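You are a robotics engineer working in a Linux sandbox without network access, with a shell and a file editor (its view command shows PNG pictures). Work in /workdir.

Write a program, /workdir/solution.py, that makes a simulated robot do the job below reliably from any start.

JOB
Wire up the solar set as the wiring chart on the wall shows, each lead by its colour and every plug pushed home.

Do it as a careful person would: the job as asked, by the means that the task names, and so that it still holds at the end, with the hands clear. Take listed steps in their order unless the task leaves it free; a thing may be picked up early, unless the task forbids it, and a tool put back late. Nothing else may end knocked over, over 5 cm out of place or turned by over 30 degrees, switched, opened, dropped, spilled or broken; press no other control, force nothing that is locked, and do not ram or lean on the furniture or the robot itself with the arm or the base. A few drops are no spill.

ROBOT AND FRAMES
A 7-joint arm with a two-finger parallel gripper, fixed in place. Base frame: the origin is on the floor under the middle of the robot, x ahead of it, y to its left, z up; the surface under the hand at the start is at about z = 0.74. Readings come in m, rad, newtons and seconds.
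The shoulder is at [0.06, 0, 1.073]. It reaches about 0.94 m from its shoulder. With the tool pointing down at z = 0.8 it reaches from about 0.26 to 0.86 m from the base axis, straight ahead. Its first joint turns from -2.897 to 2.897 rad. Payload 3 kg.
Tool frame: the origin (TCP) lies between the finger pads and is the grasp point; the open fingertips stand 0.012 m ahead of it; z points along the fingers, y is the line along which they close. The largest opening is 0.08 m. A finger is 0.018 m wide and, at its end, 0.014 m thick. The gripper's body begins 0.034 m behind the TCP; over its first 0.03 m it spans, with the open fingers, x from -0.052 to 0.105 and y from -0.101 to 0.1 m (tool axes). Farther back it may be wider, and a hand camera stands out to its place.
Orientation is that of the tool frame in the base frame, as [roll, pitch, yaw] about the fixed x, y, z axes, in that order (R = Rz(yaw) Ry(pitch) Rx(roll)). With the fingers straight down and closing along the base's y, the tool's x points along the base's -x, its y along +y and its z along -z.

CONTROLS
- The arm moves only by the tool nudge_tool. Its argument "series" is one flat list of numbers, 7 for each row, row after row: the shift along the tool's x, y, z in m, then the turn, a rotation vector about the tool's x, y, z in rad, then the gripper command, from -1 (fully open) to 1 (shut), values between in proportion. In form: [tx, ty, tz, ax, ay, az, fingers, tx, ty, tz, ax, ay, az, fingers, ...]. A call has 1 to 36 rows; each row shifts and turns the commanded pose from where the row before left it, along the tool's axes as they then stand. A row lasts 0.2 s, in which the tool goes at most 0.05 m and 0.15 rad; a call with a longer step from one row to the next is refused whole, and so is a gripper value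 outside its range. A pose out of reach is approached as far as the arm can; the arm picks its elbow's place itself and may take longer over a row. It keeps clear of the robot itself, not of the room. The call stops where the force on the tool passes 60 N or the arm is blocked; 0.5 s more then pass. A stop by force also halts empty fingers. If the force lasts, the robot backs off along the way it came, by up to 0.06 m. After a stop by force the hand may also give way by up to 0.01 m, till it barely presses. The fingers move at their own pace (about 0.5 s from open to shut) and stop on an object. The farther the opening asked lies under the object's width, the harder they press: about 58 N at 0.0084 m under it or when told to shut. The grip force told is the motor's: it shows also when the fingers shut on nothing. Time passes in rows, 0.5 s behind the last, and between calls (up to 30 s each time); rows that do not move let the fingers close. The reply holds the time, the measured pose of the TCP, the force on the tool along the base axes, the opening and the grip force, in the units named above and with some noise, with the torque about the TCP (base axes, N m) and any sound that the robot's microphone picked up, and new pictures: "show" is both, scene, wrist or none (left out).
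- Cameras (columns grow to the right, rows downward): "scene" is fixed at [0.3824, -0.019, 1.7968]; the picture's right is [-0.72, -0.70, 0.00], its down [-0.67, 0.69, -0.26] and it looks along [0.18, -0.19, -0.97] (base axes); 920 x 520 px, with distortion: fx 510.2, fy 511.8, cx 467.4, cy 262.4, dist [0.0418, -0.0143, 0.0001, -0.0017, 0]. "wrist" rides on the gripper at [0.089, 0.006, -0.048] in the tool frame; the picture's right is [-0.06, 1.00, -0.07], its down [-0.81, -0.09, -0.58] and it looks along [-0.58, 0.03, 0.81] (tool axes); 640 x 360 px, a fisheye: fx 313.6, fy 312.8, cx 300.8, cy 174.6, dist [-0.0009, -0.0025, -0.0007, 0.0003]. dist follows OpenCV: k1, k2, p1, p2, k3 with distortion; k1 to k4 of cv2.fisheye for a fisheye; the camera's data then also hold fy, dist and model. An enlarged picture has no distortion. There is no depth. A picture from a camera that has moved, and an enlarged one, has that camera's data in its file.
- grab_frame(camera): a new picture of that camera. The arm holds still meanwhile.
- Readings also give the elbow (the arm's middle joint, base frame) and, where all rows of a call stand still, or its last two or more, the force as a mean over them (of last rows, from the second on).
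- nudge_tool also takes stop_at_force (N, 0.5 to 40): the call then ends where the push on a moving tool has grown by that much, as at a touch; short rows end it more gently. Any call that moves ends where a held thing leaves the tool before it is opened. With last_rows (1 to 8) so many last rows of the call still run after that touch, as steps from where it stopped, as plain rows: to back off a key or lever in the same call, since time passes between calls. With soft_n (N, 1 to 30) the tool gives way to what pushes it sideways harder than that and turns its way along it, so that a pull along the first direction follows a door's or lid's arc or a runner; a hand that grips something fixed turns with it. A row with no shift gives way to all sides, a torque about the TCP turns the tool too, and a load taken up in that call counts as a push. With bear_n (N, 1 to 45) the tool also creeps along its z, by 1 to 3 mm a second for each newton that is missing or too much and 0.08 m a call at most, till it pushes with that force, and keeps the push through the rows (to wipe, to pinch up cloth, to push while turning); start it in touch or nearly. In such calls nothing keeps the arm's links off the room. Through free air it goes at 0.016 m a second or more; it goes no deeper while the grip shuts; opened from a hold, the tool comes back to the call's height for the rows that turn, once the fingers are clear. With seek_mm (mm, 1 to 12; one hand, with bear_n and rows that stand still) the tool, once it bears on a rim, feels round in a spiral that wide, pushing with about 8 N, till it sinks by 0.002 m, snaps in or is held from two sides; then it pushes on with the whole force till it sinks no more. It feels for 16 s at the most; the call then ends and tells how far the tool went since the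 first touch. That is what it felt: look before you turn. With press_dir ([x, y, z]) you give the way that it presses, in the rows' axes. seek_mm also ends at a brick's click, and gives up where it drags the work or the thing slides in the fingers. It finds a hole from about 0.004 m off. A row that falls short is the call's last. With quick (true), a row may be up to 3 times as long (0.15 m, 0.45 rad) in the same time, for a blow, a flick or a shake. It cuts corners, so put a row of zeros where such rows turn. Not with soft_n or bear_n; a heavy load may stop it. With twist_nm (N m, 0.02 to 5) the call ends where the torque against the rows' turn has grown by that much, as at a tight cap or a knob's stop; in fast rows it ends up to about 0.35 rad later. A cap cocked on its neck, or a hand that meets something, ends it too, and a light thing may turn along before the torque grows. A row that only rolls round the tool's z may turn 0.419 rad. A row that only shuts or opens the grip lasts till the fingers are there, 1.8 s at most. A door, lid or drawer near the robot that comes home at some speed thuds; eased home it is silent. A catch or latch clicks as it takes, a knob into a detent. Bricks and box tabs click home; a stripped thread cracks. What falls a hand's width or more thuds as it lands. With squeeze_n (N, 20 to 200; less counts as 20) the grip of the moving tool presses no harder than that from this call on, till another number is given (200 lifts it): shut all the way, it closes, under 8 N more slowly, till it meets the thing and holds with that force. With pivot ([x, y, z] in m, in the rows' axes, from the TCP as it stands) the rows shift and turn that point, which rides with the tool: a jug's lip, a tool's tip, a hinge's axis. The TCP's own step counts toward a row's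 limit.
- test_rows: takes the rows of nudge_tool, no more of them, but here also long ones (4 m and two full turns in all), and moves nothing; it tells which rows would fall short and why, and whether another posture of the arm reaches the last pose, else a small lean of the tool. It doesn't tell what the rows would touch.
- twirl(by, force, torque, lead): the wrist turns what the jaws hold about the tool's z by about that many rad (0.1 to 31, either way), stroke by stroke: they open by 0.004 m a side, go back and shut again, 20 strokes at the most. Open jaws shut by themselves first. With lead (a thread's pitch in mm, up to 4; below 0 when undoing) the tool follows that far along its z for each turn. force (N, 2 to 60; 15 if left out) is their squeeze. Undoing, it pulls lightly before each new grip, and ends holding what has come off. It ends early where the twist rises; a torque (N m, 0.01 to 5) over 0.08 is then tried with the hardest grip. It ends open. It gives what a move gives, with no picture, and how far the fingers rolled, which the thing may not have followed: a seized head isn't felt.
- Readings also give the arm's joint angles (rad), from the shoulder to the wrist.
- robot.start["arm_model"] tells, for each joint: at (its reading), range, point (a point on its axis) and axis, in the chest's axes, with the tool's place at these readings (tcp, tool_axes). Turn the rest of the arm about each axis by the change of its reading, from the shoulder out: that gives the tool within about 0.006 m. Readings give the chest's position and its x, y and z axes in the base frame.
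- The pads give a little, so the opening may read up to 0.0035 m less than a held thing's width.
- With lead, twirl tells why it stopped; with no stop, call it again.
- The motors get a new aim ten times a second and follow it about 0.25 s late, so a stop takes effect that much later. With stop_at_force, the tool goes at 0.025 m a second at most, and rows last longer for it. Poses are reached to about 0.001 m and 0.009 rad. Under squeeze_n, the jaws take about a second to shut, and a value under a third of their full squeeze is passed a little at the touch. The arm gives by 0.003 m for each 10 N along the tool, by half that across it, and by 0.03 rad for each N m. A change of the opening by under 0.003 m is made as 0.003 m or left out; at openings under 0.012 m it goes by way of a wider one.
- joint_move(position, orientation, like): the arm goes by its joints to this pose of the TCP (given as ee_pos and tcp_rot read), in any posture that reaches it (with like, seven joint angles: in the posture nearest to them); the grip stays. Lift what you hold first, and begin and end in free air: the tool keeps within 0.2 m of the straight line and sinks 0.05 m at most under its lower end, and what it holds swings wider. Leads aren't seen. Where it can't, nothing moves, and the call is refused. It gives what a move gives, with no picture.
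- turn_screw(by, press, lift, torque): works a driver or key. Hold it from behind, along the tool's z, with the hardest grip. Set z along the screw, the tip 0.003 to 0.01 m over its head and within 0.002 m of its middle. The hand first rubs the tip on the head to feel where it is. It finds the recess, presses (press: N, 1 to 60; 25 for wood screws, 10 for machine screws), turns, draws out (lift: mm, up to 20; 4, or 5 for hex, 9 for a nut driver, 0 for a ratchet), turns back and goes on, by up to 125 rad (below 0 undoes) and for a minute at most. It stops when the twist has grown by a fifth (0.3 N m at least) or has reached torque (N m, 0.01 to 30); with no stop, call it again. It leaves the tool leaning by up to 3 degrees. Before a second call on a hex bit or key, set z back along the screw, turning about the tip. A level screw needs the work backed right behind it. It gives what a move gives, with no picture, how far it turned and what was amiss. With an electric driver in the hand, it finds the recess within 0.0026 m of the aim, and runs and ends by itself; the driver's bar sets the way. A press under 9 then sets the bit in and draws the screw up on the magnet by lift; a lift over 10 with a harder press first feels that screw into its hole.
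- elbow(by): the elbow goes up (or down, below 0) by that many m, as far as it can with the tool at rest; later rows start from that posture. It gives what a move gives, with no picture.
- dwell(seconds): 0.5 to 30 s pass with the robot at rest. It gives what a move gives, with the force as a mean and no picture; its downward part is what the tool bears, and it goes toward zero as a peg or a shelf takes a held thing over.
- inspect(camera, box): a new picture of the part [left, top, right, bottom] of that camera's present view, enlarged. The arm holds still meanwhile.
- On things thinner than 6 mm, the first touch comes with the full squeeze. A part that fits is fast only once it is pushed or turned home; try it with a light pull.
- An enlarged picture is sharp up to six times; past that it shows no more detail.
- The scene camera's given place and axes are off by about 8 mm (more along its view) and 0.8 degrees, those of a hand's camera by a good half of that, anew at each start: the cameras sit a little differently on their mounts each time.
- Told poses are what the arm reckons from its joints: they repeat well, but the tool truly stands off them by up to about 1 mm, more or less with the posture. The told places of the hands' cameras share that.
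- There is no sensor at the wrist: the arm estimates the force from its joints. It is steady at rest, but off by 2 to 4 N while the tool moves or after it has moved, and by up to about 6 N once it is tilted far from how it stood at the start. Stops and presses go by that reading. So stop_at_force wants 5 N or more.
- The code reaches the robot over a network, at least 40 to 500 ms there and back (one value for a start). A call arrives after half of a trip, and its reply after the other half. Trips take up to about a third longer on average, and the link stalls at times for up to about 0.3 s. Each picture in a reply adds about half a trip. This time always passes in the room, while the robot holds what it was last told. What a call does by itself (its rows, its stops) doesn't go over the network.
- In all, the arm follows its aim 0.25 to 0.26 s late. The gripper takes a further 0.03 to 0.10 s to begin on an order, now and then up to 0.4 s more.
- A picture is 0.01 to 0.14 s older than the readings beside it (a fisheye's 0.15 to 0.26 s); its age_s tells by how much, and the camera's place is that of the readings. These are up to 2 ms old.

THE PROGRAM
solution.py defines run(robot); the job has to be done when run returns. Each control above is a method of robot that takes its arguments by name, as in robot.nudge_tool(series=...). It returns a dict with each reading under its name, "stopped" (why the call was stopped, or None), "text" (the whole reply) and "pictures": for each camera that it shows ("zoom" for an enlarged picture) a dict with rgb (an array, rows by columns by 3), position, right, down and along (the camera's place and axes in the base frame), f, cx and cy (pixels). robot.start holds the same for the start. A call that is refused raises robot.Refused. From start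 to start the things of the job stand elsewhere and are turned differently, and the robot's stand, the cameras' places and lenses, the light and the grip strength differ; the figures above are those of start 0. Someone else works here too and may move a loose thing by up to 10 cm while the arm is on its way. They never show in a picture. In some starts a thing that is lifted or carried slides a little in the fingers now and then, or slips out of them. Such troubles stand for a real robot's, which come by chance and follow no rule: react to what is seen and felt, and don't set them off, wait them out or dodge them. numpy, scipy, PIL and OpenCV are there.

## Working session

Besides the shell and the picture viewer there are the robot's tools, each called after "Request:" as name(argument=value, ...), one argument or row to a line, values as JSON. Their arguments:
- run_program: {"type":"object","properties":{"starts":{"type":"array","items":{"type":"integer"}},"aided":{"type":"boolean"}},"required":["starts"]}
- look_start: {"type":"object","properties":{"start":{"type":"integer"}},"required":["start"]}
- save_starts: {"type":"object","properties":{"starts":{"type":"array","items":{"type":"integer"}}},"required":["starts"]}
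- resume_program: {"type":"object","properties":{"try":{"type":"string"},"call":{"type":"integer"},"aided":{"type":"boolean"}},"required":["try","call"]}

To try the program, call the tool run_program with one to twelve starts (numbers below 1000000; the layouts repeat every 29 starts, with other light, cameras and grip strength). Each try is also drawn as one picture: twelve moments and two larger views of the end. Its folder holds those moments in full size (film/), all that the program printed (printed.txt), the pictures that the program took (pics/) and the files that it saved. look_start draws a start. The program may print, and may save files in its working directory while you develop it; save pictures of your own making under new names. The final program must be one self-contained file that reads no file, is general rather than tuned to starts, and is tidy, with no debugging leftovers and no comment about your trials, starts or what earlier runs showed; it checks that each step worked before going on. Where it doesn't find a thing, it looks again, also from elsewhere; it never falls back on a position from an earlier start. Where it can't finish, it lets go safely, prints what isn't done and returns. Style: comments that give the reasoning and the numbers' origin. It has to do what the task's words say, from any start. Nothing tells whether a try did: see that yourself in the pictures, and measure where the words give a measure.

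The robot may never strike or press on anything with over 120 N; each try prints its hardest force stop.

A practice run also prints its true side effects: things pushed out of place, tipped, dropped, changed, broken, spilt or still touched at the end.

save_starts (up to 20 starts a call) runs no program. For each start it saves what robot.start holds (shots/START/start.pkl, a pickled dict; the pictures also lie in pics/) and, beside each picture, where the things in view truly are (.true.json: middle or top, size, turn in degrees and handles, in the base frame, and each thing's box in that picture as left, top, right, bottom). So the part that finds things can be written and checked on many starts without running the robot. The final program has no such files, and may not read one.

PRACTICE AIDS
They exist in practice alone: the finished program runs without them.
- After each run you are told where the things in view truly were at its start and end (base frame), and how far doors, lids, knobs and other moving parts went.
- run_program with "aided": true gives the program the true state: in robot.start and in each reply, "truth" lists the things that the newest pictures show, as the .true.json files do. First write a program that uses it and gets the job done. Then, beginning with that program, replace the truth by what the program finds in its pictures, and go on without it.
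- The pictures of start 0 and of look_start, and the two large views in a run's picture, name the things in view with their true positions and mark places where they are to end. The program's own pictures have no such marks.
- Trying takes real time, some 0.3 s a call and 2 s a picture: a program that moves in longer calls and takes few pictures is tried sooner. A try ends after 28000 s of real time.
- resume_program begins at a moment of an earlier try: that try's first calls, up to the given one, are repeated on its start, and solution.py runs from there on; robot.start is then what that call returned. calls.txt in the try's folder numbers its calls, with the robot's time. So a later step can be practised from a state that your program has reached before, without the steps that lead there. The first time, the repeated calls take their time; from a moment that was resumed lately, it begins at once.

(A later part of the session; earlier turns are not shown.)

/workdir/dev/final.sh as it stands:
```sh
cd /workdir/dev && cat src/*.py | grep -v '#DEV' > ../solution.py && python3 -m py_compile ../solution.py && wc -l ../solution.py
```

Request:
run_program(
  starts=[1622,1651,1613,1601,1598,1607,1615,1610,1614,1618,1595,1612],
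)

```text
start 1622: the program ran to its end; ended at 941 s after 544 calls; force stops 0; side effects: none; picture: runs/059_start1622/film.png
truly, at the start (base frame, m): yellow lead middle [0.267, 0.352, 0.753]; yellow plug middle [0.138, 0.528, 0.756], turned -6.0 degrees; yellow plug middle [0.445, 0.426, 0.756], turned -11.0 degrees; red lead middle [0.521, 0.048, 0.748]; red plug middle [0.709, -0.025, 0.756], turned -65.0 degrees; red plug middle [0.558, 0.238, 0.756], turned -46.0 degrees; white lead middle [0.499, 0.222, 0.753]; white plug middle [0.536, 0.34, 0.756], turned -66.0 degrees; white plug middle [0.613, 0.172, 0.756], turned -66.0 degrees; green lead middle [0.33, 0.356, 0.754]; green plug middle [0.404, 0.233, 0.756], turned -120.0 degrees; green plug middle [0.412, 0.433, 0.756], turned -106.0 degrees
truly, at the end (base frame, m): yellow lead middle [0.312, 0.404, 0.765]; yellow plug middle [0.302, 0.598, 0.789], turned -45.0 degrees; yellow plug middle [0.487, 0.41, 0.789], turned -45.0 degrees; red lead middle [0.577, 0.139, 0.764]; red plug middle [0.765, 0.128, 0.789], turned -46.0 degrees; red plug middle [0.58, 0.317, 0.789], turned -45.0 degrees; white lead middle [0.401, 0.374, 0.78]; white plug middle [0.411, 0.488, 0.79], turned -46.0 degrees; white plug middle [0.518, 0.379, 0.789], turned -45.0 degrees; green lead middle [0.545, 0.229, 0.773]; green plug middle [0.656, 0.239, 0.789], turned -46.0 degrees; green plug middle [0.549, 0.348, 0.79], turned -46.0 degrees
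All eight plugs are home.

start 1651: the program ran to its end; ended at 1064 s after 514 calls; force stops 0; side effects: none; picture: runs/059_start1651/film.png
truly, at the start (base frame, m): yellow lead middle [0.267, 0.352, 0.754]; yellow plug middle [0.138, 0.528, 0.756], turned -4.0 degrees; yellow plug middle [0.445, 0.426, 0.756], turned -10.0 degrees; red lead middle [0.521, 0.048, 0.748]; red plug middle [0.71, -0.025, 0.756], turned -66.0 degrees; red plug middle [0.559, 0.238, 0.756], turned -45.0 degrees; white lead middle [0.499, 0.222, 0.753]; white plug middle [0.536, 0.34, 0.756], turned -66.0 degrees; white plug middle [0.613, 0.172, 0.756], turned -66.0 degrees; green lead middle [0.33, 0.356, 0.754]; green plug middle [0.404, 0.232, 0.756], turned -120.0 degrees; green plug middle [0.411, 0.432, 0.756], turned -108.0 degrees
truly, at the end (base frame, m): yellow lead middle [0.315, 0.404, 0.765]; yellow plug middle [0.303, 0.599, 0.789], turned -45.0 degrees; yellow plug middle [0.487, 0.409, 0.789], turned -45.0 degrees; red lead middle [0.573, 0.144, 0.764]; red plug middle [0.764, 0.128, 0.789], turned -46.0 degrees; red plug middle [0.579, 0.316, 0.789], turned -45.0 degrees; white lead middle [0.399, 0.377, 0.776]; white plug middle [0.41, 0.488, 0.789], turned -46.0 degrees; white plug middle [0.518, 0.379, 0.789], turned -45.0 degrees; green lead middle [0.542, 0.231, 0.773]; green plug middle [0.655, 0.237, 0.789], turned -45.0 degrees; green plug middle [0.548, 0.347, 0.789], turned -46.0 degrees
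All eight plugs are home.

start 1613: the program ran to its end; ended at 860 s after 549 calls; force stops 0; side effects: none; picture: runs/059_start1613/film.png
truly, at the start (base frame, m): yellow lead middle [0.635, 0.386, 0.744]; yellow plug middle [0.5, 0.447, 0.748], turned -42.0 degrees; yellow plug middle [0.811, 0.355, 0.748], turned 11.0 degrees; red lead middle [0.586, 0.034, 0.74]; red plug middle [0.755, -0.043, 0.748], turned -43.0 degrees; red plug middle [0.549, 0.287, 0.748], turned -16.0 degrees; white lead middle [0.569, 0.196, 0.745]; white plug middle [0.64, 0.315, 0.748], turned -74.0 degrees; white plug middle [0.655, 0.131, 0.748], turned -88.0 degrees; green lead middle [0.396, 0.351, 0.745]; green plug middle [0.499, 0.295, 0.748], turned -58.0 degrees; green plug middle [0.434, 0.482, 0.748], turned -56.0 degrees
truly, at the end (base frame, m): yellow lead middle [0.457, 0.455, 0.755]; yellow plug middle [0.428, 0.559, 0.78], turned -47.0 degrees; yellow plug middle [0.61, 0.365, 0.78], turned -46.0 degrees; red lead middle [0.694, 0.093, 0.755]; red plug middle [0.882, 0.08, 0.78], turned -46.0 degrees; red plug middle [0.698, 0.272, 0.78], turned -47.0 degrees; white lead middle [0.539, 0.32, 0.768]; white plug middle [0.533, 0.445, 0.781], turned -47.0 degrees; white plug middle [0.64, 0.334, 0.781], turned -45.0 degrees; green lead middle [0.659, 0.189, 0.767]; green plug middle [0.775, 0.191, 0.78], turned -46.0 degrees; green plug middle [0.669, 0.304, 0.781], turned -47.0 degrees
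All eight plugs are home.

start 1601: the program ran to its end; ended at 979 s after 595 calls; force stops 0; side effects: none; picture: runs/059_start1601/film.png
truly, at the start (base frame, m): yellow lead middle [0.4, 0.327, 0.739]; yellow plug middle [0.315, 0.492, 0.743], turned -42.0 degrees; yellow plug middle [0.629, 0.332, 0.743], turned -44.0 degrees; red lead middle [0.74, 0.087, 0.739]; red plug middle [0.912, 0.033, 0.743], turned 0.0 degrees; red plug middle [0.684, 0.316, 0.743], turned -29.0 degrees; white lead middle [0.698, 0.162, 0.74]; white plug middle [0.734, 0.274, 0.743], turned -81.0 degrees; white plug middle [0.813, 0.072, 0.743], turned -97.0 degrees; green lead middle [0.446, 0.375, 0.74]; green plug middle [0.565, 0.414, 0.743], turned -30.0 degrees; green plug middle [0.434, 0.468, 0.743], turned -51.0 degrees
truly, at the end (base frame, m): yellow lead middle [0.433, 0.401, 0.75]; yellow plug middle [0.422, 0.589, 0.774], turned -44.0 degrees; yellow plug middle [0.614, 0.402, 0.775], turned -44.0 degrees; red lead middle [0.699, 0.143, 0.749]; red plug middle [0.898, 0.131, 0.775], turned -43.0 degrees; red plug middle [0.704, 0.316, 0.774], turned -45.0 degrees; white lead middle [0.531, 0.364, 0.762]; white plug middle [0.533, 0.48, 0.775], turned -44.0 degrees; white plug middle [0.644, 0.373, 0.776], turned -44.0 degrees; green lead middle [0.668, 0.232, 0.76]; green plug middle [0.785, 0.238, 0.774], turned -44.0 degrees; green plug middle [0.674, 0.345, 0.775], turned -45.0 degrees
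All eight plugs are home.

start 1598: the program ran to its end; ended at 960 s after 582 calls; force stops 0; side effects: none; picture: runs/059_start1598/film.png
truly, at the start (base frame, m): yellow lead middle [0.364, 0.381, 0.75]; yellow plug middle [0.235, 0.611, 0.754], turned 6.0 degrees; yellow plug middle [0.536, 0.343, 0.754], turned 1.0 degrees; red lead middle [0.507, 0.294, 0.749]; red plug middle [0.715, 0.188, 0.754], turned -88.0 degrees; red plug middle [0.529, 0.492, 0.754], turned -61.0 degrees; white lead middle [0.687, 0.147, 0.751]; white plug middle [0.638, 0.243, 0.754], turned -22.0 degrees; white plug middle [0.753, 0.225, 0.754], turned 12.0 degrees; green lead middle [0.357, 0.515, 0.753]; green plug middle [0.457, 0.558, 0.754], turned -26.0 degrees; green plug middle [0.348, 0.623, 0.754], turned -56.0 degrees
truly, at the end (base frame, m): yellow lead middle [0.349, 0.49, 0.76]; yellow plug middle [0.342, 0.673, 0.788], turned -43.0 degrees; yellow plug middle [0.535, 0.498, 0.788], turned -42.0 degrees; red lead middle [0.643, 0.222, 0.762]; red plug middle [0.829, 0.228, 0.789], turned -43.0 degrees; red plug middle [0.638, 0.405, 0.789], turned -43.0 degrees; white lead middle [0.453, 0.455, 0.773]; white plug middle [0.457, 0.57, 0.789], turned -43.0 degrees; white plug middle [0.569, 0.466, 0.789], turned -42.0 degrees; green lead middle [0.608, 0.312, 0.775]; green plug middle [0.715, 0.333, 0.789], turned -42.0 degrees; green plug middle [0.603, 0.435, 0.788], turned -43.0 degrees
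All eight plugs are home.

start 1607: the program ran to its end; ended at 1085 s after 669 calls; force stops 0; side effects: none; picture: runs/059_start1607/film.png
truly, at the start (base frame, m): yellow lead middle [0.484, 0.079, 0.733]; yellow plug middle [0.586, 0.241, 0.737], turned -108.0 degrees; yellow plug middle [0.609, -0.073, 0.737], turned -79.0 degrees; red lead middle [0.443, -0.355, 0.72]; red plug middle [0.613, -0.546, 0.737], turned -113.0 degrees; red plug middle [0.461, -0.138, 0.738], turned -58.0 degrees; white lead middle [0.503, -0.425, 0.733]; white plug middle [0.521, -0.294, 0.737], turned -57.0 degrees; white plug middle [0.621, -0.491, 0.737], turned -70.0 degrees; green lead middle [0.512, 0.018, 0.733]; green plug middle [0.582, -0.049, 0.737], turned -69.0 degrees; green plug middle [0.607, 0.108, 0.737], turned -79.0 degrees; camping cup middle [0.507, 0.382, 0.765], turned -73.0 degrees; camping cup middle [0.43, 0.427, 0.765], turned -132.0 degrees; camping cup middle [0.293, 0.406, 0.765], turned -79.0 degrees; camping bowl middle [0.609, 0.448, 0.754], turned -93.0 degrees
truly, at the end (base frame, m): yellow lead middle [0.556, -0.002, 0.743]; yellow plug middle [0.677, 0.149, 0.768], turned -87.0 degrees; yellow plug middle [0.689, -0.119, 0.768], turned -87.0 degrees; red lead middle [0.576, -0.376, 0.743]; red plug middle [0.709, -0.511, 0.768], turned -86.0 degrees; red plug middle [0.695, -0.242, 0.768], turned -88.0 degrees; white lead middle [0.601, -0.086, 0.755]; white plug middle [0.683, -0.006, 0.768], turned -87.0 degrees; white plug middle [0.689, -0.16, 0.768], turned -87.0 degrees; green lead middle [0.614, -0.286, 0.751]; green plug middle [0.701, -0.356, 0.768], turned -87.0 degrees; green plug middle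 [0.693, -0.201, 0.768], turned -87.0 degrees
All eight plugs are home.

start 1615: the program ran to its end; ended at 826 s after 516 calls; force stops 0; side effects: none; picture: runs/059_start1615/film.png
truly, at the start (base frame, m): yellow lead middle [0.278, 0.306, 0.727]; yellow plug middle [0.301, 0.515, 0.737], turned -63.0 degrees; yellow plug middle [0.436, 0.248, 0.737], turned -35.0 degrees; red lead middle [0.555, 0.02, 0.733]; red plug middle [0.755, -0.002, 0.737], turned -41.0 degrees; red plug middle [0.488, 0.224, 0.737], turned -35.0 degrees; white lead middle [0.57, 0.079, 0.733]; white plug middle [0.663, 0.127, 0.737], turned -93.0 degrees; white plug middle [0.658, 0.026, 0.737], turned -85.0 degrees; green lead middle [0.333, 0.354, 0.733]; green plug middle [0.431, 0.281, 0.737], turned -68.0 degrees; green plug middle [0.375, 0.492, 0.737], turned -52.0 degrees
truly, at the end (base frame, m): yellow lead middle [0.36, 0.393, 0.743]; yellow plug middle [0.362, 0.584, 0.768], turned -49.0 degrees; yellow plug middle [0.537, 0.382, 0.768], turned -49.0 degrees; red lead middle [0.607, 0.11, 0.743]; red plug middle [0.796, 0.086, 0.768], turned -49.0 degrees; red plug middle [0.62, 0.287, 0.768], turned -49.0 degrees; white lead middle [0.452, 0.351, 0.75]; white plug middle [0.463, 0.466, 0.768], turned -49.0 degrees; white plug middle [0.565, 0.35, 0.769], turned -48.0 degrees; green lead middle [0.578, 0.205, 0.754]; green plug middle [0.694, 0.202, 0.768], turned -48.0 degrees; green plug middle [0.592, 0.319, 0.768], turned -50.0 degrees
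All eight plugs are home.

start 1610: the program ran to its end; ended at 1073 s after 662 calls; force stops 0; side effects: none; picture: runs/059_start1610/film.png
truly, at the start (base frame, m): yellow lead middle [0.091, 0.461, 0.749]; yellow plug middle [-0.09, 0.541, 0.753], turned 17.0 degrees; yellow plug middle [0.228, 0.629, 0.753], turned 2.0 degrees; red lead middle [0.545, 0.447, 0.75]; red plug middle [0.681, 0.59, 0.753], turned 34.0 degrees; red plug middle [0.277, 0.445, 0.753], turned 76.0 degrees; white lead middle [0.41, 0.523, 0.75]; white plug middle [0.344, 0.609, 0.753], turned -21.0 degrees; white plug middle [0.516, 0.598, 0.753], turned -15.0 degrees; green lead middle [0.073, 0.526, 0.75]; green plug middle [0.064, 0.613, 0.753], turned 70.0 degrees; green plug middle [-0.04, 0.551, 0.753], turned 29.0 degrees
truly, at the end (base frame, m): yellow lead middle [0.058, 0.543, 0.759]; yellow plug middle [-0.068, 0.676, 0.786], turned -2.0 degrees; yellow plug middle [0.198, 0.664, 0.785], turned -2.0 degrees; red lead middle [0.431, 0.537, 0.76]; red plug middle [0.592, 0.651, 0.785], turned -2.0 degrees; red plug middle [0.325, 0.66, 0.785], turned -4.0 degrees; white lead middle [0.149, 0.587, 0.77]; white plug middle [0.087, 0.669, 0.786], turned -1.0 degrees; white plug middle [0.241, 0.663, 0.785], turned -2.0 degrees; green lead middle [0.352, 0.575, 0.795]; green plug middle [0.437, 0.656, 0.787], turned -1.0 degrees; green plug middle [0.283, 0.662, 0.785], turned -2.0 degrees
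All eight plugs are home.

start 1614: the program ran to its end; ended at 1049 s after 655 calls; force stops 0; side effects: none; picture: runs/059_start1614/film.png
truly, at the start (base frame, m): yellow lead middle [0.314, 0.447, 0.739]; yellow plug middle [0.303, 0.697, 0.743], turned -24.0 degrees; yellow plug middle [0.471, 0.379, 0.743], turned -38.0 degrees; red lead middle [0.568, 0.097, 0.723]; red plug middle [0.768, 0.086, 0.743], turned -40.0 degrees; red plug middle [0.522, 0.292, 0.744], turned -40.0 degrees; white lead middle [0.625, 0.149, 0.739]; white plug middle [0.616, 0.292, 0.743], turned -39.0 degrees; white plug middle [0.754, 0.101, 0.743], turned -60.0 degrees; green lead middle [0.354, 0.465, 0.739]; green plug middle [0.474, 0.457, 0.743], turned -42.0 degrees; green plug middle [0.351, 0.596, 0.743], turned -41.0 degrees
truly, at the end (base frame, m): yellow lead middle [0.369, 0.481, 0.75]; yellow plug middle [0.369, 0.665, 0.779], turned -47.0 degrees; yellow plug middle [0.55, 0.479, 0.778], turned -46.0 degrees; red lead middle [0.638, 0.198, 0.751]; red plug middle [0.825, 0.188, 0.779], turned -46.0 degrees; red plug middle [0.647, 0.376, 0.779], turned -47.0 degrees; white lead middle [0.463, 0.442, 0.761]; white plug middle [0.478, 0.554, 0.779], turned -47.0 degrees; white plug middle [0.582, 0.444, 0.779], turned -46.0 degrees; green lead middle [0.602, 0.295, 0.763]; green plug middle [0.718, 0.3, 0.779], turned -47.0 degrees; green plug middle [0.615, 0.411, 0.779], turned -47.0 degrees
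All eight plugs are home.

start 1618: the program ran to its end; ended at 901 s after 537 calls; force stops 0; side effects: none; picture: runs/059_start1618/film.png
truly, at the start (base frame, m): yellow lead middle [0.313, 0.452, 0.745]; yellow plug middle [0.245, 0.603, 0.749], turned -82.0 degrees; yellow plug middle [0.529, 0.464, 0.749], turned -35.0 degrees; red lead middle [0.611, 0.094, 0.744]; red plug middle [0.816, 0.032, 0.749], turned -64.0 degrees; red plug middle [0.606, 0.297, 0.749], turned -37.0 degrees; white lead middle [0.724, 0.119, 0.745]; white plug middle [0.631, 0.23, 0.749], turned 6.0 degrees; white plug middle [0.837, 0.161, 0.749], turned -8.0 degrees; green lead middle [0.438, 0.522, 0.745]; green plug middle [0.562, 0.549, 0.749], turned -19.0 degrees; green plug middle [0.354, 0.642, 0.749], turned 5.0 degrees; camping cup middle [0.113, 0.722, 0.78], turned -91.0 degrees; camping cup middle [-0.023, 0.656, 0.78], turned -85.0 degrees; camping cup middle [-0.068, 0.568, 0.78], turned -10.0 degrees; camping bowl middle [0.227, 0.82, 0.765], turned -101.0 degrees
truly, at the end (base frame, m): yellow lead middle [0.373, 0.454, 0.755]; yellow plug middle [0.359, 0.651, 0.781], turned -45.0 degrees; yellow plug middle [0.549, 0.465, 0.781], turned -44.0 degrees; red lead middle [0.639, 0.203, 0.756]; red plug middle [0.832, 0.19, 0.781], turned -44.0 degrees; red plug middle [0.641, 0.374, 0.781], turned -45.0 degrees; white lead middle [0.463, 0.429, 0.767]; white plug middle [0.47, 0.543, 0.781], turned -44.0 degrees; white plug middle [0.58, 0.435, 0.781], turned -44.0 degrees; green lead middle [0.601, 0.294, 0.767]; green plug middle [0.721, 0.298, 0.781], turned -44.0 degrees; green plug middle [0.611, 0.405, 0.782], turned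 -44.0 degrees
All eight plugs are home.

start 1595: the program ran to its end; ended at 1158 s after 526 calls; force stops 0; side effects: none; picture: runs/059_start1595/film.png
truly, at the start (base frame, m): 
truly, at the end (base frame, m): yellow lead middle [0.488, 0.02, 0.752]; yellow plug middle [0.601, 0.176, 0.778], turned -84.0 degrees; yellow plug middle [0.63, -0.088, 0.778], turned -83.0 degrees; red lead middle [0.533, -0.366, 0.752]; red plug middle [0.674, -0.48, 0.778], turned -83.0 degrees; red plug middle [0.645, -0.216, 0.778], turned -84.0 degrees; white lead middle [0.543, -0.063, 0.765]; white plug middle [0.617, 0.022, 0.778], turned -83.0 degrees; white plug middle [0.635, -0.13, 0.779], turned -84.0 degrees; green lead middle [0.564, -0.251, 0.763]; green plug middle [0.658, -0.326, 0.778], turned -83.0 degrees; green plug middle [0.639, -0.173, 0.779], turned -84.0 degrees
All eight plugs are home.

start 1612: the program ran to its end; ended at 992 s after 572 calls; force stops 0; side effects: none; picture: runs/059_start1612/film.png
truly, at the start (base frame, m): yellow lead middle [0.22, 0.483, 0.745]; yellow plug middle [0.264, 0.627, 0.749], turned -106.0 degrees; yellow plug middle [0.412, 0.356, 0.749], turned -89.0 degrees; red lead middle [0.505, 0.103, 0.742]; red plug middle [0.745, 0.072, 0.749], turned -64.0 degrees; red plug middle [0.454, 0.272, 0.749], turned -56.0 degrees; white lead middle [0.532, 0.215, 0.746]; white plug middle [0.587, 0.326, 0.749], turned -89.0 degrees; white plug middle [0.618, 0.156, 0.749], turned -41.0 degrees; green lead middle [0.379, 0.447, 0.746]; green plug middle [0.49, 0.429, 0.749], turned -28.0 degrees; green plug middle [0.367, 0.584, 0.749], turned -38.0 degrees
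truly, at the end (base frame, m): yellow lead middle [0.343, 0.427, 0.755]; yellow plug middle [0.331, 0.619, 0.781], turned -46.0 degrees; yellow plug middle [0.518, 0.429, 0.781], turned -44.0 degrees; red lead middle [0.607, 0.156, 0.755]; red plug middle [0.795, 0.149, 0.781], turned -45.0 degrees; red plug middle [0.607, 0.337, 0.781], turned -46.0 degrees; white lead middle [0.43, 0.396, 0.765]; white plug middle [0.44, 0.509, 0.782], turned -47.0 degrees; white plug middle [0.548, 0.398, 0.782], turned -44.0 degrees; green lead middle [0.571, 0.253, 0.765]; green plug middle [0.685, 0.258, 0.782], turned -44.0 degrees; green plug middle [0.578, 0.368, 0.782], turned -45.0 degrees
All eight plugs are home.
```

```bash
cd /workdir/dev; sh final.sh; python3 summ.py 059 | cut -c1-300 | head -80; cat ../runs/059_*/trace.txt | grep -o "gap=.*" | cut -d= -f2 | sort -n | head -5 | tr '\n' ' '; cat ../runs/059_*/trace.txt | grep "^    push" | awk '{print $2}' | sort | uniq -c
```

```text
1438 ../solution.py
1595 t=1155 YWYWGRGR [0, 1, 0, 2, 0, 0, -1, 1] 
       y2'27 Ty1 y0'12 r7'17 Tr9(STOP k26) r5'12 Cg1 Cw1 g6'18 Tg1 g4'18 w1'18 Tw9 Tw3 w3'12
1598 t=960 YWYWGRGR [-1, -1, 0, 2, 0, -1, -2, -2] 
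       Tg3 y0'13 Cr3 Cr1 y2'11 r7'12 Tr5<k30 came down on something> Tr9 r5'8 Cw1 Cg1 w1'7 Tw7<k46 ingers missed the cord>(STOP k46) Tw11 w3'6 g6'12 Tg7 g4'9
1601 t=978 YWYWGRGR [0, 2, 0, 2, 1, 1, 0, -1] 
       Tw5 y0'15 y2'20 r5'14 Tr21 r7'17 Cg7 Cw1 Tw3 Tg7 Tw1h Cg1 Tw3 w1'45 w3'20 g6'18 Tg7 g4'12
1607 t=1084 YWYWGRGR [-1, -2, -1, 3, -1, -1, -1, 0] 
       r7'12 r5'13 Ty1h<k20 came down on something> Ty1h<k22 came down on something> Ty25 y0'12 Ty3 y2'7 Tw7 Tw3 Cg1 Cw7 Cg1 Cw1 g6'12 Tg23 Tg1 g4'11 Tw9 w1'14 Tw11 w3'9
1610 t=1072 YWYWGRGR [0, 3, 2, 5, 1, 1, 0, 1] 
       Tg5<k12 ingers missed the cord> Tg11 y0'24 y2'19 Cw1 r5'23 Tr21 r7'16 Cg1 Cg1 w1'19 Tw37 Tg55 Tg61 Tw0h w3'18 g4'21 Tg5<k63 ingers missed the cord> Tg7 g6'17
1612 t=991 YWYWGRGR [0, 1, 1, 2, 0, 2, 1, 0] 
       Tw5 r7'4 Tr5 Cw1 r5'5 Ty3 Cg1 y2'7 Ty23 y0'5 Cg1 Cw1 w1'8 Tw1h w3'3 g6'4 Tg19(STOP k58) g4'4
1613 t=860 YWYWGRGR [-1, -2, 1, 1, -1, 0, 0, 0] 
       r7'14 Tr1h r5'13 y0'22 Ty11(STOP k26)<k26 s now the measured one> Ty17 Ty13 Cg1h y2'16 Cw7 w1'17 Tw9(STOP k44) w3'18 g6'15 Tg11 g4'10
1614 t=1048 YWYWGRGR [1, 1, 1, 3, 1, 1, 0, -1] 
       Cg1 y2'13 Ty9 y0'14 Cw1 r5'11 Tr1h<k30 came down on something> Tr1h<k32 came down on something> Tr13<k34 ingers missed the cord> Tr17 r7'11 Cw1 Cg1 g6'17 Tg1h g4'19 Tw1 w1'12 Tw13 Tw1h w3'19
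1615 t=826 YWYWGRGR [1, 5, 0, 3, 0, -1, 1, 0] 
       y0'17 Cg5 Ty3 Ty1h y2'11 r5'10 Tr1 r7'9 Cw1 g6'12 Tg11 g4'16 w1'8 Tw9 w3'13
1618 t=901 YWYWGRGR [1, 1, 0, 2, -1, 1, -1, -1] 
       Tg13 y2'23 Ty17 y0'29 r5'23 Tr7 r7'23 Cg3 Cw1 Cw1 g6'27 g4'28 w1'30 Tw9 w3'24
1622 t=940 YWYWGRGR [0, -2, 0, 1, -1, -1, -1, -1] 
       r5'21 Tr7 r7'19 y0'12 Ty5 y2'19(OOR) Cw5 w1'40 Tw11 w3'22 g6'22 Tg15(STOP k48)<k48 s now the measured one> Tg19 Tg1h g4'19
1651 t=1062 YWYWGRGR [0, 3, 2, 3, 1, 1, 1, -1] 
       r5'31 Tr7 r7'28 y0'31 Ty7(STOP k26) y2'27 Cw5 w1'39 Tw13 w3'30 g6'23 Tg17(STOP k48) Tg1h g4'23
3.1 3.8 3.8 3.9 4.0      96 snap
```

```bash
cd /workdir/dev; sh final.sh; python3 lint.py; awk 'length>120 {print FILENAME": "FNR": "length}' ../solution.py; grep -nE 'trace|keep\(|DEV|_notes' ../solution.py; wc -l ../solution.py
```

```text
1438 ../solution.py
unused def run
undefined set()
472:DEVICE_SOCKETS, CONTROLLER_SOCKETS = [0, 1, 6, 7], [2, 3, 4, 5]
478:CORD_STEP = 0.005  # between the points of a traced cord
505:    for sockets, pitch, height in ((DEVICE_SOCKETS, 0.105, 0.3), (CONTROLLER_SOCKETS, 0.064, 0.234)):
703:DEVICES = [([0], 0, 0.04, 0.034, 0.067), ([0], 0.05, 0.17, 0.095, 0.26), ([1], 0, 0.062, 0.031, 0.135),
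715:        for numbers, *shape in DEVICES:
1029:        # The traced line cuts loops short, but each lead is at least 0.2 m longer than its sockets are apart.
1438 ../solution.py
```

```bash
cd /workdir; sed -n 1,520p solution.py
```

```text
"""Wires up the solar set as the chart on the wall shows.

The scene camera finds the bench roughly. The wrist camera then surveys the eight sockets, which
also calibrates it, and reads the chart. From there on the program repeats one cycle: map the
bench from above, do the one most useful step, take the hand clear. A step either plugs an end in,
or first draws it out to where it can be taken. A plug counts as home once it has been heard to
snap in, and for as long as it is seen in its socket.

Lengths are in metres and forces in newtons. Poses are pairs of place and axes in the bench frame:
x points into the sockets from the plane of their faces, y to the left from the controller's
middle, and z up from the bench top.
"""
import itertools
from collections import Counter
from contextlib import contextmanager, suppress
from dataclasses import dataclass
from functools import partial

import cv2
import numpy as np
from scipy import ndimage
from scipy.optimize import least_squares
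from scipy.sparse import csgraph
from scipy.spatial import cKDTree
from scipy.spatial.transform import Rotation

AHEAD, LEFT, UP = np.eye(3)
DEG = np.pi / 180


# ---------------------------------------------------------------- geometry

def unit(v):
    return v / np.linalg.norm(v, axis=-1, keepdims=True)


def wrap(angle):
    return (angle + np.pi) % (2 * np.pi) - np.pi


def turn(vector):
    """The matrix of a rotation vector."""
    return cv2.Rodrigues(np.array(vector, float))[0]


def turn_vector(matrix):
    return Rotation.from_matrix(matrix).as_rotvec()


def level(heading):
    """The level unit vector of a heading."""
    return np.array([np.cos(heading), np.sin(heading), 0.0])


def attitude(heading, tilt, roll=0.0):
    """Tool axes with the camera at the rear: the fingers point down, swung by
    tilt towards the heading and then rolled about it."""
    return turn(heading * UP) @ turn(roll * AHEAD) @ turn(-tilt * LEFT) @ np.diag([-1.0, 1.0, -1.0])


class View:
    """A picture, with its camera's lens, place and axes (right, down, along)."""

    def __init__(self, picture):
        self.rgb = np.asarray(picture["rgb"], np.float32)
        self.place = np.array(picture["position"], float)
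        u, _, vt = np.linalg.svd(np.array([picture[k] for k in ("right", "down", "along")], float).T)
        self.axes = u @ vt
        self.focal = np.array([picture["f"], picture.get("fy", picture["f"])], float)
        self.centre = np.array([picture["cx"], picture["cy"]], float)
        self.dist = picture.get("dist")
        self.fisheye = picture.get("model") == "fisheye"

    def project(self, points):
        x, y, z = np.moveaxis((points - self.place) @ self.axes, -1, 0)
        if self.fisheye:
            radius = np.hypot(x, y) + 1e-12
            angle = np.arctan2(radius, z)
            gain = angle * np.polyval([*self.dist[::-1], 1], angle ** 2) / radius
            a, b = x * gain, y * gain
        else:
            z = np.maximum(z, 1e-3)
            a, b = x / z, y / z
            if self.dist is not None:
                k1, k2, p1, p2, k3 = self.dist
                r2 = np.minimum(a * a + b * b, 2.5)  # the polynomial folds back outside the picture
                gain = np.polyval([k3, k2, k1, 1], r2)
                a, b = (a * gain + 2 * p1 * a * b + p2 * (r2 + 2 * a * a),
                        b * gain + 2 * p2 * a * b + p1 * (r2 + 2 * b * b))
        return np.stack([a, b], -1) * self.focal + self.centre

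    def margin(self, points):
        """How many pixels inside the picture the points are."""
        pixels = self.project(points)
        return np.minimum(pixels, np.array(self.rgb.shape[1::-1]) - 1 - pixels).min(-1)

    def colours(self, grid):
        """The colours seen at a grid of points (rows by columns by 3)."""
        return cv2.remap(self.rgb, self.project(grid).astype(np.float32), None, cv2.INTER_LINEAR)


class Kinematics:
    """The arm's own model, in the base frame."""

    def __init__(self, start):
        model = start["arm_model"]
        chest, axes = np.array(start["chest position"]), np.array(start["chest axes"])
        self.rest = np.array(model["at"])
        self.low, self.high = np.array(model["range"]).T
        self.points = np.array(model["point"]) @ axes + chest
        self.joint_axes = unit(np.array(model["axis"]) @ axes)
        self.tcp = np.array(model["tcp"]) @ axes + chest
        self.tool = (np.array(model["tool_axes"]) @ axes).T

    def forward(self, joints):
        rotation, shift = np.eye(3), np.zeros(3)
        points, axes = np.empty((7, 3)), np.empty((7, 3))
        for i, angle in enumerate(joints - self.rest):
            points[i], axes[i] = rotation @ self.points[i] + shift, rotation @ self.joint_axes[i]
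            rotation = rotation @ turn(angle * self.joint_axes[i])
            shift = points[i] - rotation @ self.points[i]
        return rotation @ self.tcp + shift, rotation @ self.tool, points, axes

    def carried(self, joints, place):
        """The tool's axes once shoulder and elbow alone have brought it to a place."""
        joints = np.array(joints, float)
        for _ in range(10):
            tcp, tool, points, joint_axes = self.forward(joints)
            joints[:4] += 0.5 * (place - tcp) @ np.linalg.pinv(np.cross(joint_axes, tcp - points)[:4])
        return tool

    def solve(self, place, axes, swing=0.0):
        """Joint angles for a pose, or None. The search sets out with the elbow
        up (swing 0), out to the right (1) or out to the left (-1)."""
        bearing = np.arctan2(*(place - self.points[0])[1::-1])
        twist = wrap(bearing - np.arctan2(-axes[0, 1], axes[1, 1]))
        joints = np.array([bearing - 0.7 * swing, 0.7, 0.7 * swing, 1.9, -0.9 * swing, 0.7, twist + 0.7 * swing])
        for _ in range(80):
            tcp, tool, points, joint_axes = self.forward(joints)
            error = np.r_[place - tcp, 0.3 * turn_vector(axes @ tool.T)]
            if np.linalg.norm(error) < 5e-4:
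                return joints
            jacobian = np.r_[np.cross(joint_axes, tcp - points).T, 0.3 * joint_axes.T]
            step = jacobian.T @ np.linalg.solve(jacobian @ jacobian.T + 5e-4 * np.eye(6), error)
            joints = np.clip(joints + step * min(1, 0.3 / abs(step).max()), self.low + 0.1, self.high - 0.1)
        return None


# ---------------------------------------------------------------- the robot

SNAG_FORCE = 12  # three times the force estimate's error in motion


class Setback(Exception):
    """A step did not work out; the caller makes the hand safe and looks again."""


class Hand:
    """Moves and looks. All poses are in the bench frame, once that is set."""

    def __init__(self, robot):
        self.robot = robot
        self.kinematics = Kinematics(robot.start)
        self.origin, self.frame = np.zeros(3), np.eye(3)
        self.mount_error = np.zeros(6)  # shift and turn of the wrist camera, in tool axes
        self.gap = 0.08  # the opening asked of the fingers
        self.reading = robot.start
        self.heard = ""
        self.aim = self.place, self.axes
        self.lens = View(robot.start["pictures"]["wrist"])
        self.lens.place = (self.lens.place - self.place) @ self.axes
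        self.lens.axes = self.axes.T @ self.lens.axes

    @property
    def place(self):
        return (np.array(self.reading["ee_pos"]) - self.origin) @ self.frame

    @property
    def axes(self):
        return self.frame.T @ Rotation.from_euler("xyz", self.reading["tcp_rot"]).as_matrix()

    @property
    def force(self):
        return np.array(self.reading.get("mean force", self.reading["contact_force"])) @ self.frame

    @property
    def opening(self):
        return self.reading["opening"]

    @property
    def shoulder(self):
        return (self.kinematics.points[0] - self.origin) @ self.frame

    def shift_frame(self, origin, heading):
        """Goes over to the frame that has this origin and heading in the present one."""
        spin = turn(heading * UP)
        self.origin, self.frame = self.origin + self.frame @ origin, self.frame @ spin
        self.aim = (self.aim[0] - origin) @ spin, spin.T @ self.aim[1]

    def posture(self, place, axes, swing=0.0):
        return self.kinematics.solve(self.origin + self.frame @ place, self.frame @ axes, swing)

    def reaches(self, place, axes):
        return any(self.posture(place, axes, swing) is not None for swing in (0, 1, -1))

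    def stiff_wristed(self, place):
        """The pose at a place if the hand gets there without turning its wrist."""
        axes = self.kinematics.carried(self.reading["joint angles"], self.origin + self.frame @ place)
        return place, self.frame.T @ axes

    def rows(self, poses, speed):
        """Rows of 0.2 s that lead from the commanded pose straight through the poses.
        Each turns by 0.12 rad at most, a fifth under the limit."""
        place, axes = self.aim
        fingers = 1 - self.gap / 0.04
        rows = []
        for goal, goal_axes in poses:
            shift, spin = goal - place, turn_vector(axes.T @ goal_axes)
            count = max(1, int(np.ceil(max(np.linalg.norm(shift) / (0.2 * speed), np.linalg.norm(spin) / 0.12))))
            for _ in range(count):
                rows.append([float(v) for v in (*(shift @ axes / count), *(spin / count), fingers)])
                axes = axes @ turn(spin / count)
            place = goal
        return rows

    def can_follow(self, *poses):
        """Whether the arm gets through the poses from its present posture."""
        series = []
        for (place, axes), (goal, goal_axes) in zip((self.aim, *poses), poses):
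            series += [*((goal - place) @ axes), *turn_vector(axes.T @ goal_axes), 0]
        verdict = self.robot.test_rows(series=[float(v) for v in series])["text"]
        return "fall short" not in verdict

    def move(self, *poses, speed=0.2, **options):
        """Goes through the poses (place, axes). False if the arm stopped or fell short."""
        rows = self.rows(poses, speed)
        for first in range(0, len(rows), 36):
            self.reading = self.robot.nudge_tool(series=sum(rows[first:first + 36], []), **options)
            self.heard += str(self.reading.get("heard", ""))
            if self.reading["stopped"] or "out of reach" in self.reading["text"]:
                self.aim = self.place, self.axes
                return False
        self.aim = poses[-1]
        return True

    def go(self, *poses, **options):
        """A move that has to arrive."""
        if not self.move(*poses, **options):
            raise Setback(self.reading["stopped"] or "a pose is out of reach")

    def nudge(self, shift, **options):
        return self.move((self.aim[0] + shift, self.aim[1]), **options)

    def snags(self, pose):
        """Goes gently towards a pose; True if something held the hand back."""
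        self.move(pose, stop_at_force=SNAG_FORCE)
        return bool(self.reading["stopped"])

    def rest(self):
        """Stands still, which lets the arm settle and gives the force as a mean."""
        self.move(self.aim, self.aim)

    def settle(self):
        """Takes out the error, up to a few mm, with which the arm has reached its aim."""
        self.rest()
        aim = self.aim
        if self.nudge(aim[0] - self.place):
            self.aim = aim

    def creep(self, shift, axes):
        """A small, slow step, and the mean force that is felt at its end."""
        self.go(*[(self.aim[0] + shift, axes)] * 3, speed=0.012)
        return self.force

    def set_gap(self, gap, gently=False):
        self.gap = gap
        self.move(self.aim, self.aim, squeeze_n=20 if gently else 200)  # the least limit there is, or none

    def swing_to(self, place, axes, swing=0.0):
        """Goes by the joints into a fresh posture, which unwinds the wrist. Free air only."""
        like = self.posture(place, axes, swing)
        if like is None:
            return False
        try:
            self.reading = self.robot.joint_move(
                position=(self.origin + self.frame @ place).tolist(),
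                orientation=Rotation.from_matrix(self.frame @ axes).as_euler("xyz").tolist(), like=like.tolist())
        except self.robot.Refused:
            return False
        self.aim = self.place, self.axes
        return not self.reading["stopped"]

    def view(self, picture, on_wrist=True):
        view = View(picture)
        view.place, view.axes = (view.place - self.origin) @ self.frame, self.frame.T @ view.axes
        if on_wrist:
            view.place = view.place + self.axes @ self.mount_error[:3]
            view.axes = turn(self.axes @ self.mount_error[3:]) @ view.axes
        return view

    def look(self, camera="wrist"):
        return self.view(self.robot.grab_frame(camera=camera)["pictures"][camera], camera == "wrist")

    def zoom(self, points):
        """An enlarged wrist picture that takes in the points, as far as the camera sees them."""
        size = np.array(self.lens.rgb.shape[1::-1])
        pixels = self.lens.project((points - self.place) @ self.axes - self.mount_error[:3])
        low = np.clip(pixels.min(0), 0, size - 40)
        high = np.clip(pixels.max(0), low + 40, size)
        reply = self.robot.inspect(camera="wrist", box=[int(v) for v in (*low, *high)])
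        return self.view(reply["pictures"]["zoom"])

    def cord_on_pads(self):
        """Whether a cord hangs on the ledge that the top of each pad makes, and so hides some of
        the nearly black pads. These are 18 by 8 by 15 mm, and are looked for within 2 mm of their place."""
        y, way = np.meshgrid(self.opening / 2 + np.linspace(0.0006, 0.0072, 12), np.linspace(-0.016, 0.014, 40))
        x, z = 0.009 + np.minimum(way, 0), -0.0055 + np.maximum(way, 0)  # over the ledge, then down the face
        pads = self.place + np.hstack([np.dstack([x, y, z]), np.dstack([x, -y, z])]) @ self.axes.T
        view = self.zoom(np.reshape([pads + self.axes @ [0, edge, edge] for edge in (-0.005, 0.005)], (-1, 3)))
        hidden = []
        for shift in itertools.product([0], np.linspace(-0.002, 0.002, 11), np.linspace(-0.002, 0.002, 5)):
            colours = view.colours(pads + self.axes @ shift) + 10  # the offset calms the grain
            ratio = colours / np.maximum(*(np.median(side, (0, 1)) for side in np.split(colours, 2)))
            tinted = ratio.max(2) > np.maximum(1.6 * ratio.min(2), 0.8)
            hidden.append(np.mean(tinted | (ratio.min(2) > 2.3)))  # direct light makes a pad only twice as bright
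        return min(hidden) > 0.03


# ---------------------------------------------------------------- the bench

# The set at its nominal size, measured in calibrated wrist pictures. Its eight sockets stand in
# one line and are numbered from the left.
SOCKET_NAMES = ["the panel", "the lamp", "the controller's PANEL", "the controller's LAMP",
                "the controller's FAN", "the controller's BATTERY", "the fan", "the battery"]
SOCKET_PITCH = 0.044
SOCKET_Y = np.array([0.33, 0.175, *(SOCKET_PITCH * np.array([1.5, 0.5, -0.5, -1.5])), -0.175, -0.33])
SOCKET_HEIGHT = 0.04
RING_RADIUS = 0.0091  # the white ring round each socket


def spot_bench(view, height):
    """Finds the controller's blue top with the battery's red top beside it, for a bench of
    that height. Gives the bench frame's origin and heading, or None."""
    step = 0.005
    x, y = np.meshgrid(np.arange(-1.1, 1.2, step), np.arange(-1.15, 1.15, step))
    tops = view.colours(np.dstack([x, y, np.full_like(x, height + 0.1)]))  # both are 0.1 m tall
    hue, saturation, value = cv2.split(cv2.cvtColor(tops / 255, cv2.COLOR_RGB2HSV))
    blue = np.float32((hue > 185) & (hue < 260) & (saturation > 0.3) & (value > 0.15))
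    red = np.float32(((hue > 315) | (hue < 30)) & (saturation > 0.58) & (value > 0.2))
    dx, dy = np.meshgrid(*[np.arange(-26, 27) * step] * 2)
    best = -np.inf, None, None
    for heading in np.arange(-180, 180, 3) * DEG:
        ahead, left = level(heading), level(heading + np.pi / 2)
        deep, wide = dx * ahead[0] + dy * ahead[1], dx * left[0] + dy * left[1]

        def match(mask, width, depth):
            outside = np.maximum(abs(wide) - width / 2, abs(deep) - depth / 2)
            top = outside < 0
            border = (outside > 0.01) & (outside < 0.035) & (deep > -depth / 2)  # the front may show
            return cv2.filter2D(mask, -1, np.float32(top / top.sum() - border / border.sum()))

        offset = SOCKET_Y[-1] * left / step
        score = match(blue, 0.18, 0.055) + ndimage.shift(match(red, 0.15, 0.065), -offset[1::-1], order=0)
        at = np.unravel_index(score.argmax(), score.shape)
        if score[at] > best[0]:
            best = score[at], np.array([x[at], y[at], height]) - 0.028 * ahead, heading
    return best[1:] if best[0] > 1.2 else None  # one top alone scores 1 at most


def find_rings(view):
    """Where the sight lines to the sockets' rings cross the plane x = 0. Drawn on that plane
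    a ring is a true circle, however the camera stands."""
    step, half = 0.001, 13
    y, z = np.meshgrid(np.arange(-0.46, 0.46, step), np.arange(-0.03, 0.11, step))
    grid = np.dstack([0 * y, y, z])
    whiteness = view.colours(grid).min(2)
    distance = np.hypot(*np.meshgrid(*[np.arange(-half, half + 1) * step] * 2))
    radii = RING_RADIUS * np.array([0.78, 0.88, 1.0, 1.12, 1.25])
    scores = np.array([cv2.matchTemplate(
        whiteness, cv2.GaussianBlur(np.float32((distance > 0.38 * r) & (distance < r)), (0, 0), 0.7),
        cv2.TM_CCOEFF_NORMED) for r in radii])
    best = scores.max(0)
    angles = np.linspace(0, 2 * np.pi, 48, endpoint=False)
    spokes = np.c_[0 * angles, np.cos(angles), np.sin(angles)]
    harmonics = np.c_[np.ones(48), spokes[:, 1:], np.cos(2 * angles), np.sin(2 * angles)]
    rings = []
    for i, j in np.argwhere((best > 0.65) & (best == ndimage.maximum_filter(best, 15))):
        centre, radius = grid[i + half, j + half], radii[scores[:, i, j].argmax()]
        for _ in range(3):
            along = np.linspace(0.7, 1.25, 45) * radius
            fall = -np.gradient(view.colours(centre + spokes[:, None] * along[:, None]).mean(2), axis=1)
            weight = np.maximum(fall - 0.5 * fall.max(1, keepdims=True), 0) + 1e-9
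            rim = weight @ along / weight.sum(1)
            fit = np.linalg.lstsq(harmonics, rim, rcond=None)[0]
            radius, centre = fit[0], centre + [0, fit[1], fit[2]]
        # Letters and half-hidden rings are not this round; very slanting views are not exact.
        if np.std(harmonics @ fit - rim) < 0.0003 and unit(centre - view.place)[0] > 0.5:
            rings.append(centre)
    return np.array(rings).reshape(-1, 3)


def name_rings(view, rings):
    """Tells which socket each ring belongs to: {socket number: ring}. A rough bench frame shifts,
    stretches and tapers the row of rings, so the likeliest such change is searched for."""
    if len(rings) < 4:
        return {}
    rings = rings[abs(rings[:, 2] - np.median(rings[:, 2])) < 0.025]
    aside = rings[:, 1] - view.place[1]
    changes = np.array(list(itertools.product(
        np.arange(-0.06, 0.061, 0.004), np.arange(-0.2, 0.21, 0.02), np.arange(-0.3, 0.31, 0.1))))
    moved = rings[:, 1] + changes @ np.array([aside ** 0, aside, aside ** 2])
    miss = abs(moved[:, :, None] - SOCKET_Y)
    cost = (np.minimum(miss.min(2) / 0.012, 1) ** 2).sum(1) + ((changes / [0.08, 0.4, 0.8]) ** 2).sum(1)
    named = {int(row.argmin()): ring for row, ring in zip(miss[cost.argmin()], rings) if row.min() < 0.012}
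    return named if len(named) >= 4 else {}


def adjust(sightings):
    """Solves for the sockets' places and the camera's mounting error together.
    Gives both, and by how much each sight line misses its socket."""
    numbers, places, lines, tools = (np.array(column) for column in zip(*sightings))
    nominal = np.c_[0 * SOCKET_Y, SOCKET_Y, np.full(8, SOCKET_HEIGHT)].ravel()

    def misses(x):
        to_socket = x[6:].reshape(8, 3)[numbers] - places - tools @ x[:3]
        return np.cross(to_socket, Rotation.from_rotvec(tools @ x[3:6]).apply(lines))

    def residuals(x):
        # Each term is scaled by its spread: a sight line, the mount's shift and turn, the rough frame.
        return np.r_[misses(x).ravel() / 0.0003, x[:3] / 0.008, x[3:6] / 0.008, (x[6:] - nominal) / 0.1]

    x = least_squares(residuals, np.r_[np.zeros(6), nominal], x_scale=0.001, loss="soft_l1").x
    return x[6:].reshape(8, 3), x[:6], np.linalg.norm(misses(x), axis=1)


def survey(hand):
    """Sights the sockets with the hand turned in many ways, which also calibrates its camera.
    Puts the bench frame on them, and gives their places and the set's size against the nominal."""
    # x, y, z, heading, tilt, roll; the hand stays 0.06 m short of the devices, thrice the rough frame's error.
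    stations = [(-0.18, 0, 0.18, 0, 5, 0), (-0.15, 0.1, 0.17, 30, 0, 0), (-0.13, 0.29, 0.14, 0, 5, 0),
                (-0.15, 0.22, 0.15, -30, 5, 0), (-0.15, 0.05, 0.17, 0, 0, 22), (-0.11, 0, 0.09, 0, 14, 0),
                (-0.15, -0.16, 0.15, 35, 10, 0), (-0.15, -0.12, 0.15, -35, 10, 0),
                (-0.15, -0.2, 0.15, 0, 15, -22), (-0.1, -0.28, 0.09, 0, 22, 0)]
    sightings = []
    for aside in (0, 0.03, -0.03):  # a second round from elsewhere if the fingers hid too much
        for x, y, z, *angles in stations:
            if hand.move((np.array([x, y + aside, z]), attitude(*np.array(angles) * DEG)), speed=0.15):
                hand.rest()
                view = hand.look()
                sightings += [(number, view.place, unit(ring - view.place), hand.axes)
                              for number, ring in name_rings(view, find_rings(view)).items()]
        if len(sightings) < 24:
            continue
        sockets, mount_error, misses = adjust(sightings)
        seen = np.bincount([s[0] for s, miss in zip(sightings, misses) if miss < 0.001], minlength=8)
        if seen.min() >= 2:
            middle = sockets[2:6].mean(0)
            size = np.linalg.norm(sockets[2] - sockets[5]) / (3 * SOCKET_PITCH)
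            origin = middle - size * SOCKET_HEIGHT * UP
            heading = -np.arctan(np.polyfit(sockets[:, 1], sockets[:, 0], 1)[0])
            hand.mount_error = mount_error
            hand.shift_frame(origin, heading)
            return (sockets - origin) @ turn(heading * UP), size
    raise Setback("the sockets were not found")


# ---------------------------------------------------------------- the chart and the leads, by sight

# Range of hue (degrees) and least saturation, once the light's cast is taken out.
HUES = {"yellow": (28, 72, 0.46), "green": (85, 175, 0.26), "red": (-35, 20, 0.38)}
COLOURS = [*HUES, "white"]
DEVICE_SOCKETS, CONTROLLER_SOCKETS = [0, 1, 6, 7], [2, 3, 4, 5]
BENCH_FRONT, BENCH_SIDE = -0.268, 0.465  # the x of the bench top's front edge, and its half width

# A plug at its nominal size: a square body with the pin ahead and a tapering boot behind.
PLUG_WIDTH, PLUG_LENGTH, PIN_LENGTH, BOOT_LENGTH = 0.013, 0.03, 0.008, 0.011
CORD_WIDTH = 0.0045
CORD_STEP = 0.005  # between the points of a traced cord


def colour_masks(relative):
    """Which pixels have each lead's colour, given their ratio to a neutral background."""
    hue, saturation, value = cv2.split(cv2.cvtColor(np.float32(relative), cv2.COLOR_RGB2HSV))
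    masks = {colour: ((hue - low) % 360 < high - low) & (saturation * np.minimum(2.2 * value, 1) > least)
             for colour, (low, high, least) in HUES.items()}
    # White is 1.2 to 1.9 times as bright as the bench. Its edge is cut at a quarter of the contrast,
    # and is sharp, which that of a patch of light is not.
    excess = relative.mean(2) - 1
    bright = (saturation < 0.28) & (excess > np.maximum(0.09, 0.25 * ndimage.maximum_filter(excess, 7)))
    parts, count = ndimage.label(bright)
    rims = parts * ~ndimage.binary_erosion(bright)
    sharpness = ndimage.median(ndimage.morphological_gradient(np.maximum(excess, -0.02), 5), rims, np.arange(count + 1))
    masks["white"] = bright & (sharpness > 0.15)[parts]
    return masks


def chart_wiring(view):
    """The two sockets that the chart joins by each colour, or None if it is not plain to read.
    The chart hangs 0.18 m behind the sockets; its lines are read where they leave the devices'
    boxes and where they enter the controller's."""
    y, z = np.meshgrid(np.arange(-0.2, 0.2, 0.001), np.arange(0.222, 0.32, 0.001))
    sheet = view.colours(np.dstack([np.full_like(y, 0.18), y, z]))
    masks = colour_masks(sheet / (np.median(sheet, (0, 1)) + 1))
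    wiring = {colour: [] for colour in COLOURS}
    for sockets, pitch, height in ((DEVICE_SOCKETS, 0.105, 0.3), (CONTROLLER_SOCKETS, 0.064, 0.234)):
        windows = [(abs(y - column * pitch) < 0.02) & (abs(z - height) < 0.012) for column in (1.5, 0.5, -0.5, -1.5)]
        # A line fills a fifth of its window; the white one is the one that leaves it blank.
        found = [next((c for c in HUES if masks[c][window].mean() > 0.06), "white") for window in windows]
        if len(set(found)) < 4:
            return None
        for colour, socket in zip(found, sockets):
            wiring[colour].append(socket)
    return {colour: sorted(sockets) for colour, sockets in wiring.items()}


def read_chart(hand):
    for place in ((-0.2, 0, 0.42), (-0.15, 0.08, 0.4), (-0.15, -0.08, 0.45)):
        if hand.move((np.array(place), attitude(0, 30 * DEG))):
            hand.rest()
            wiring = chart_wiring(hand.zoom(np.array([[0.18, y, z] for y in (-0.25, 0.25) for z in (0.15, 0.4)])))
```

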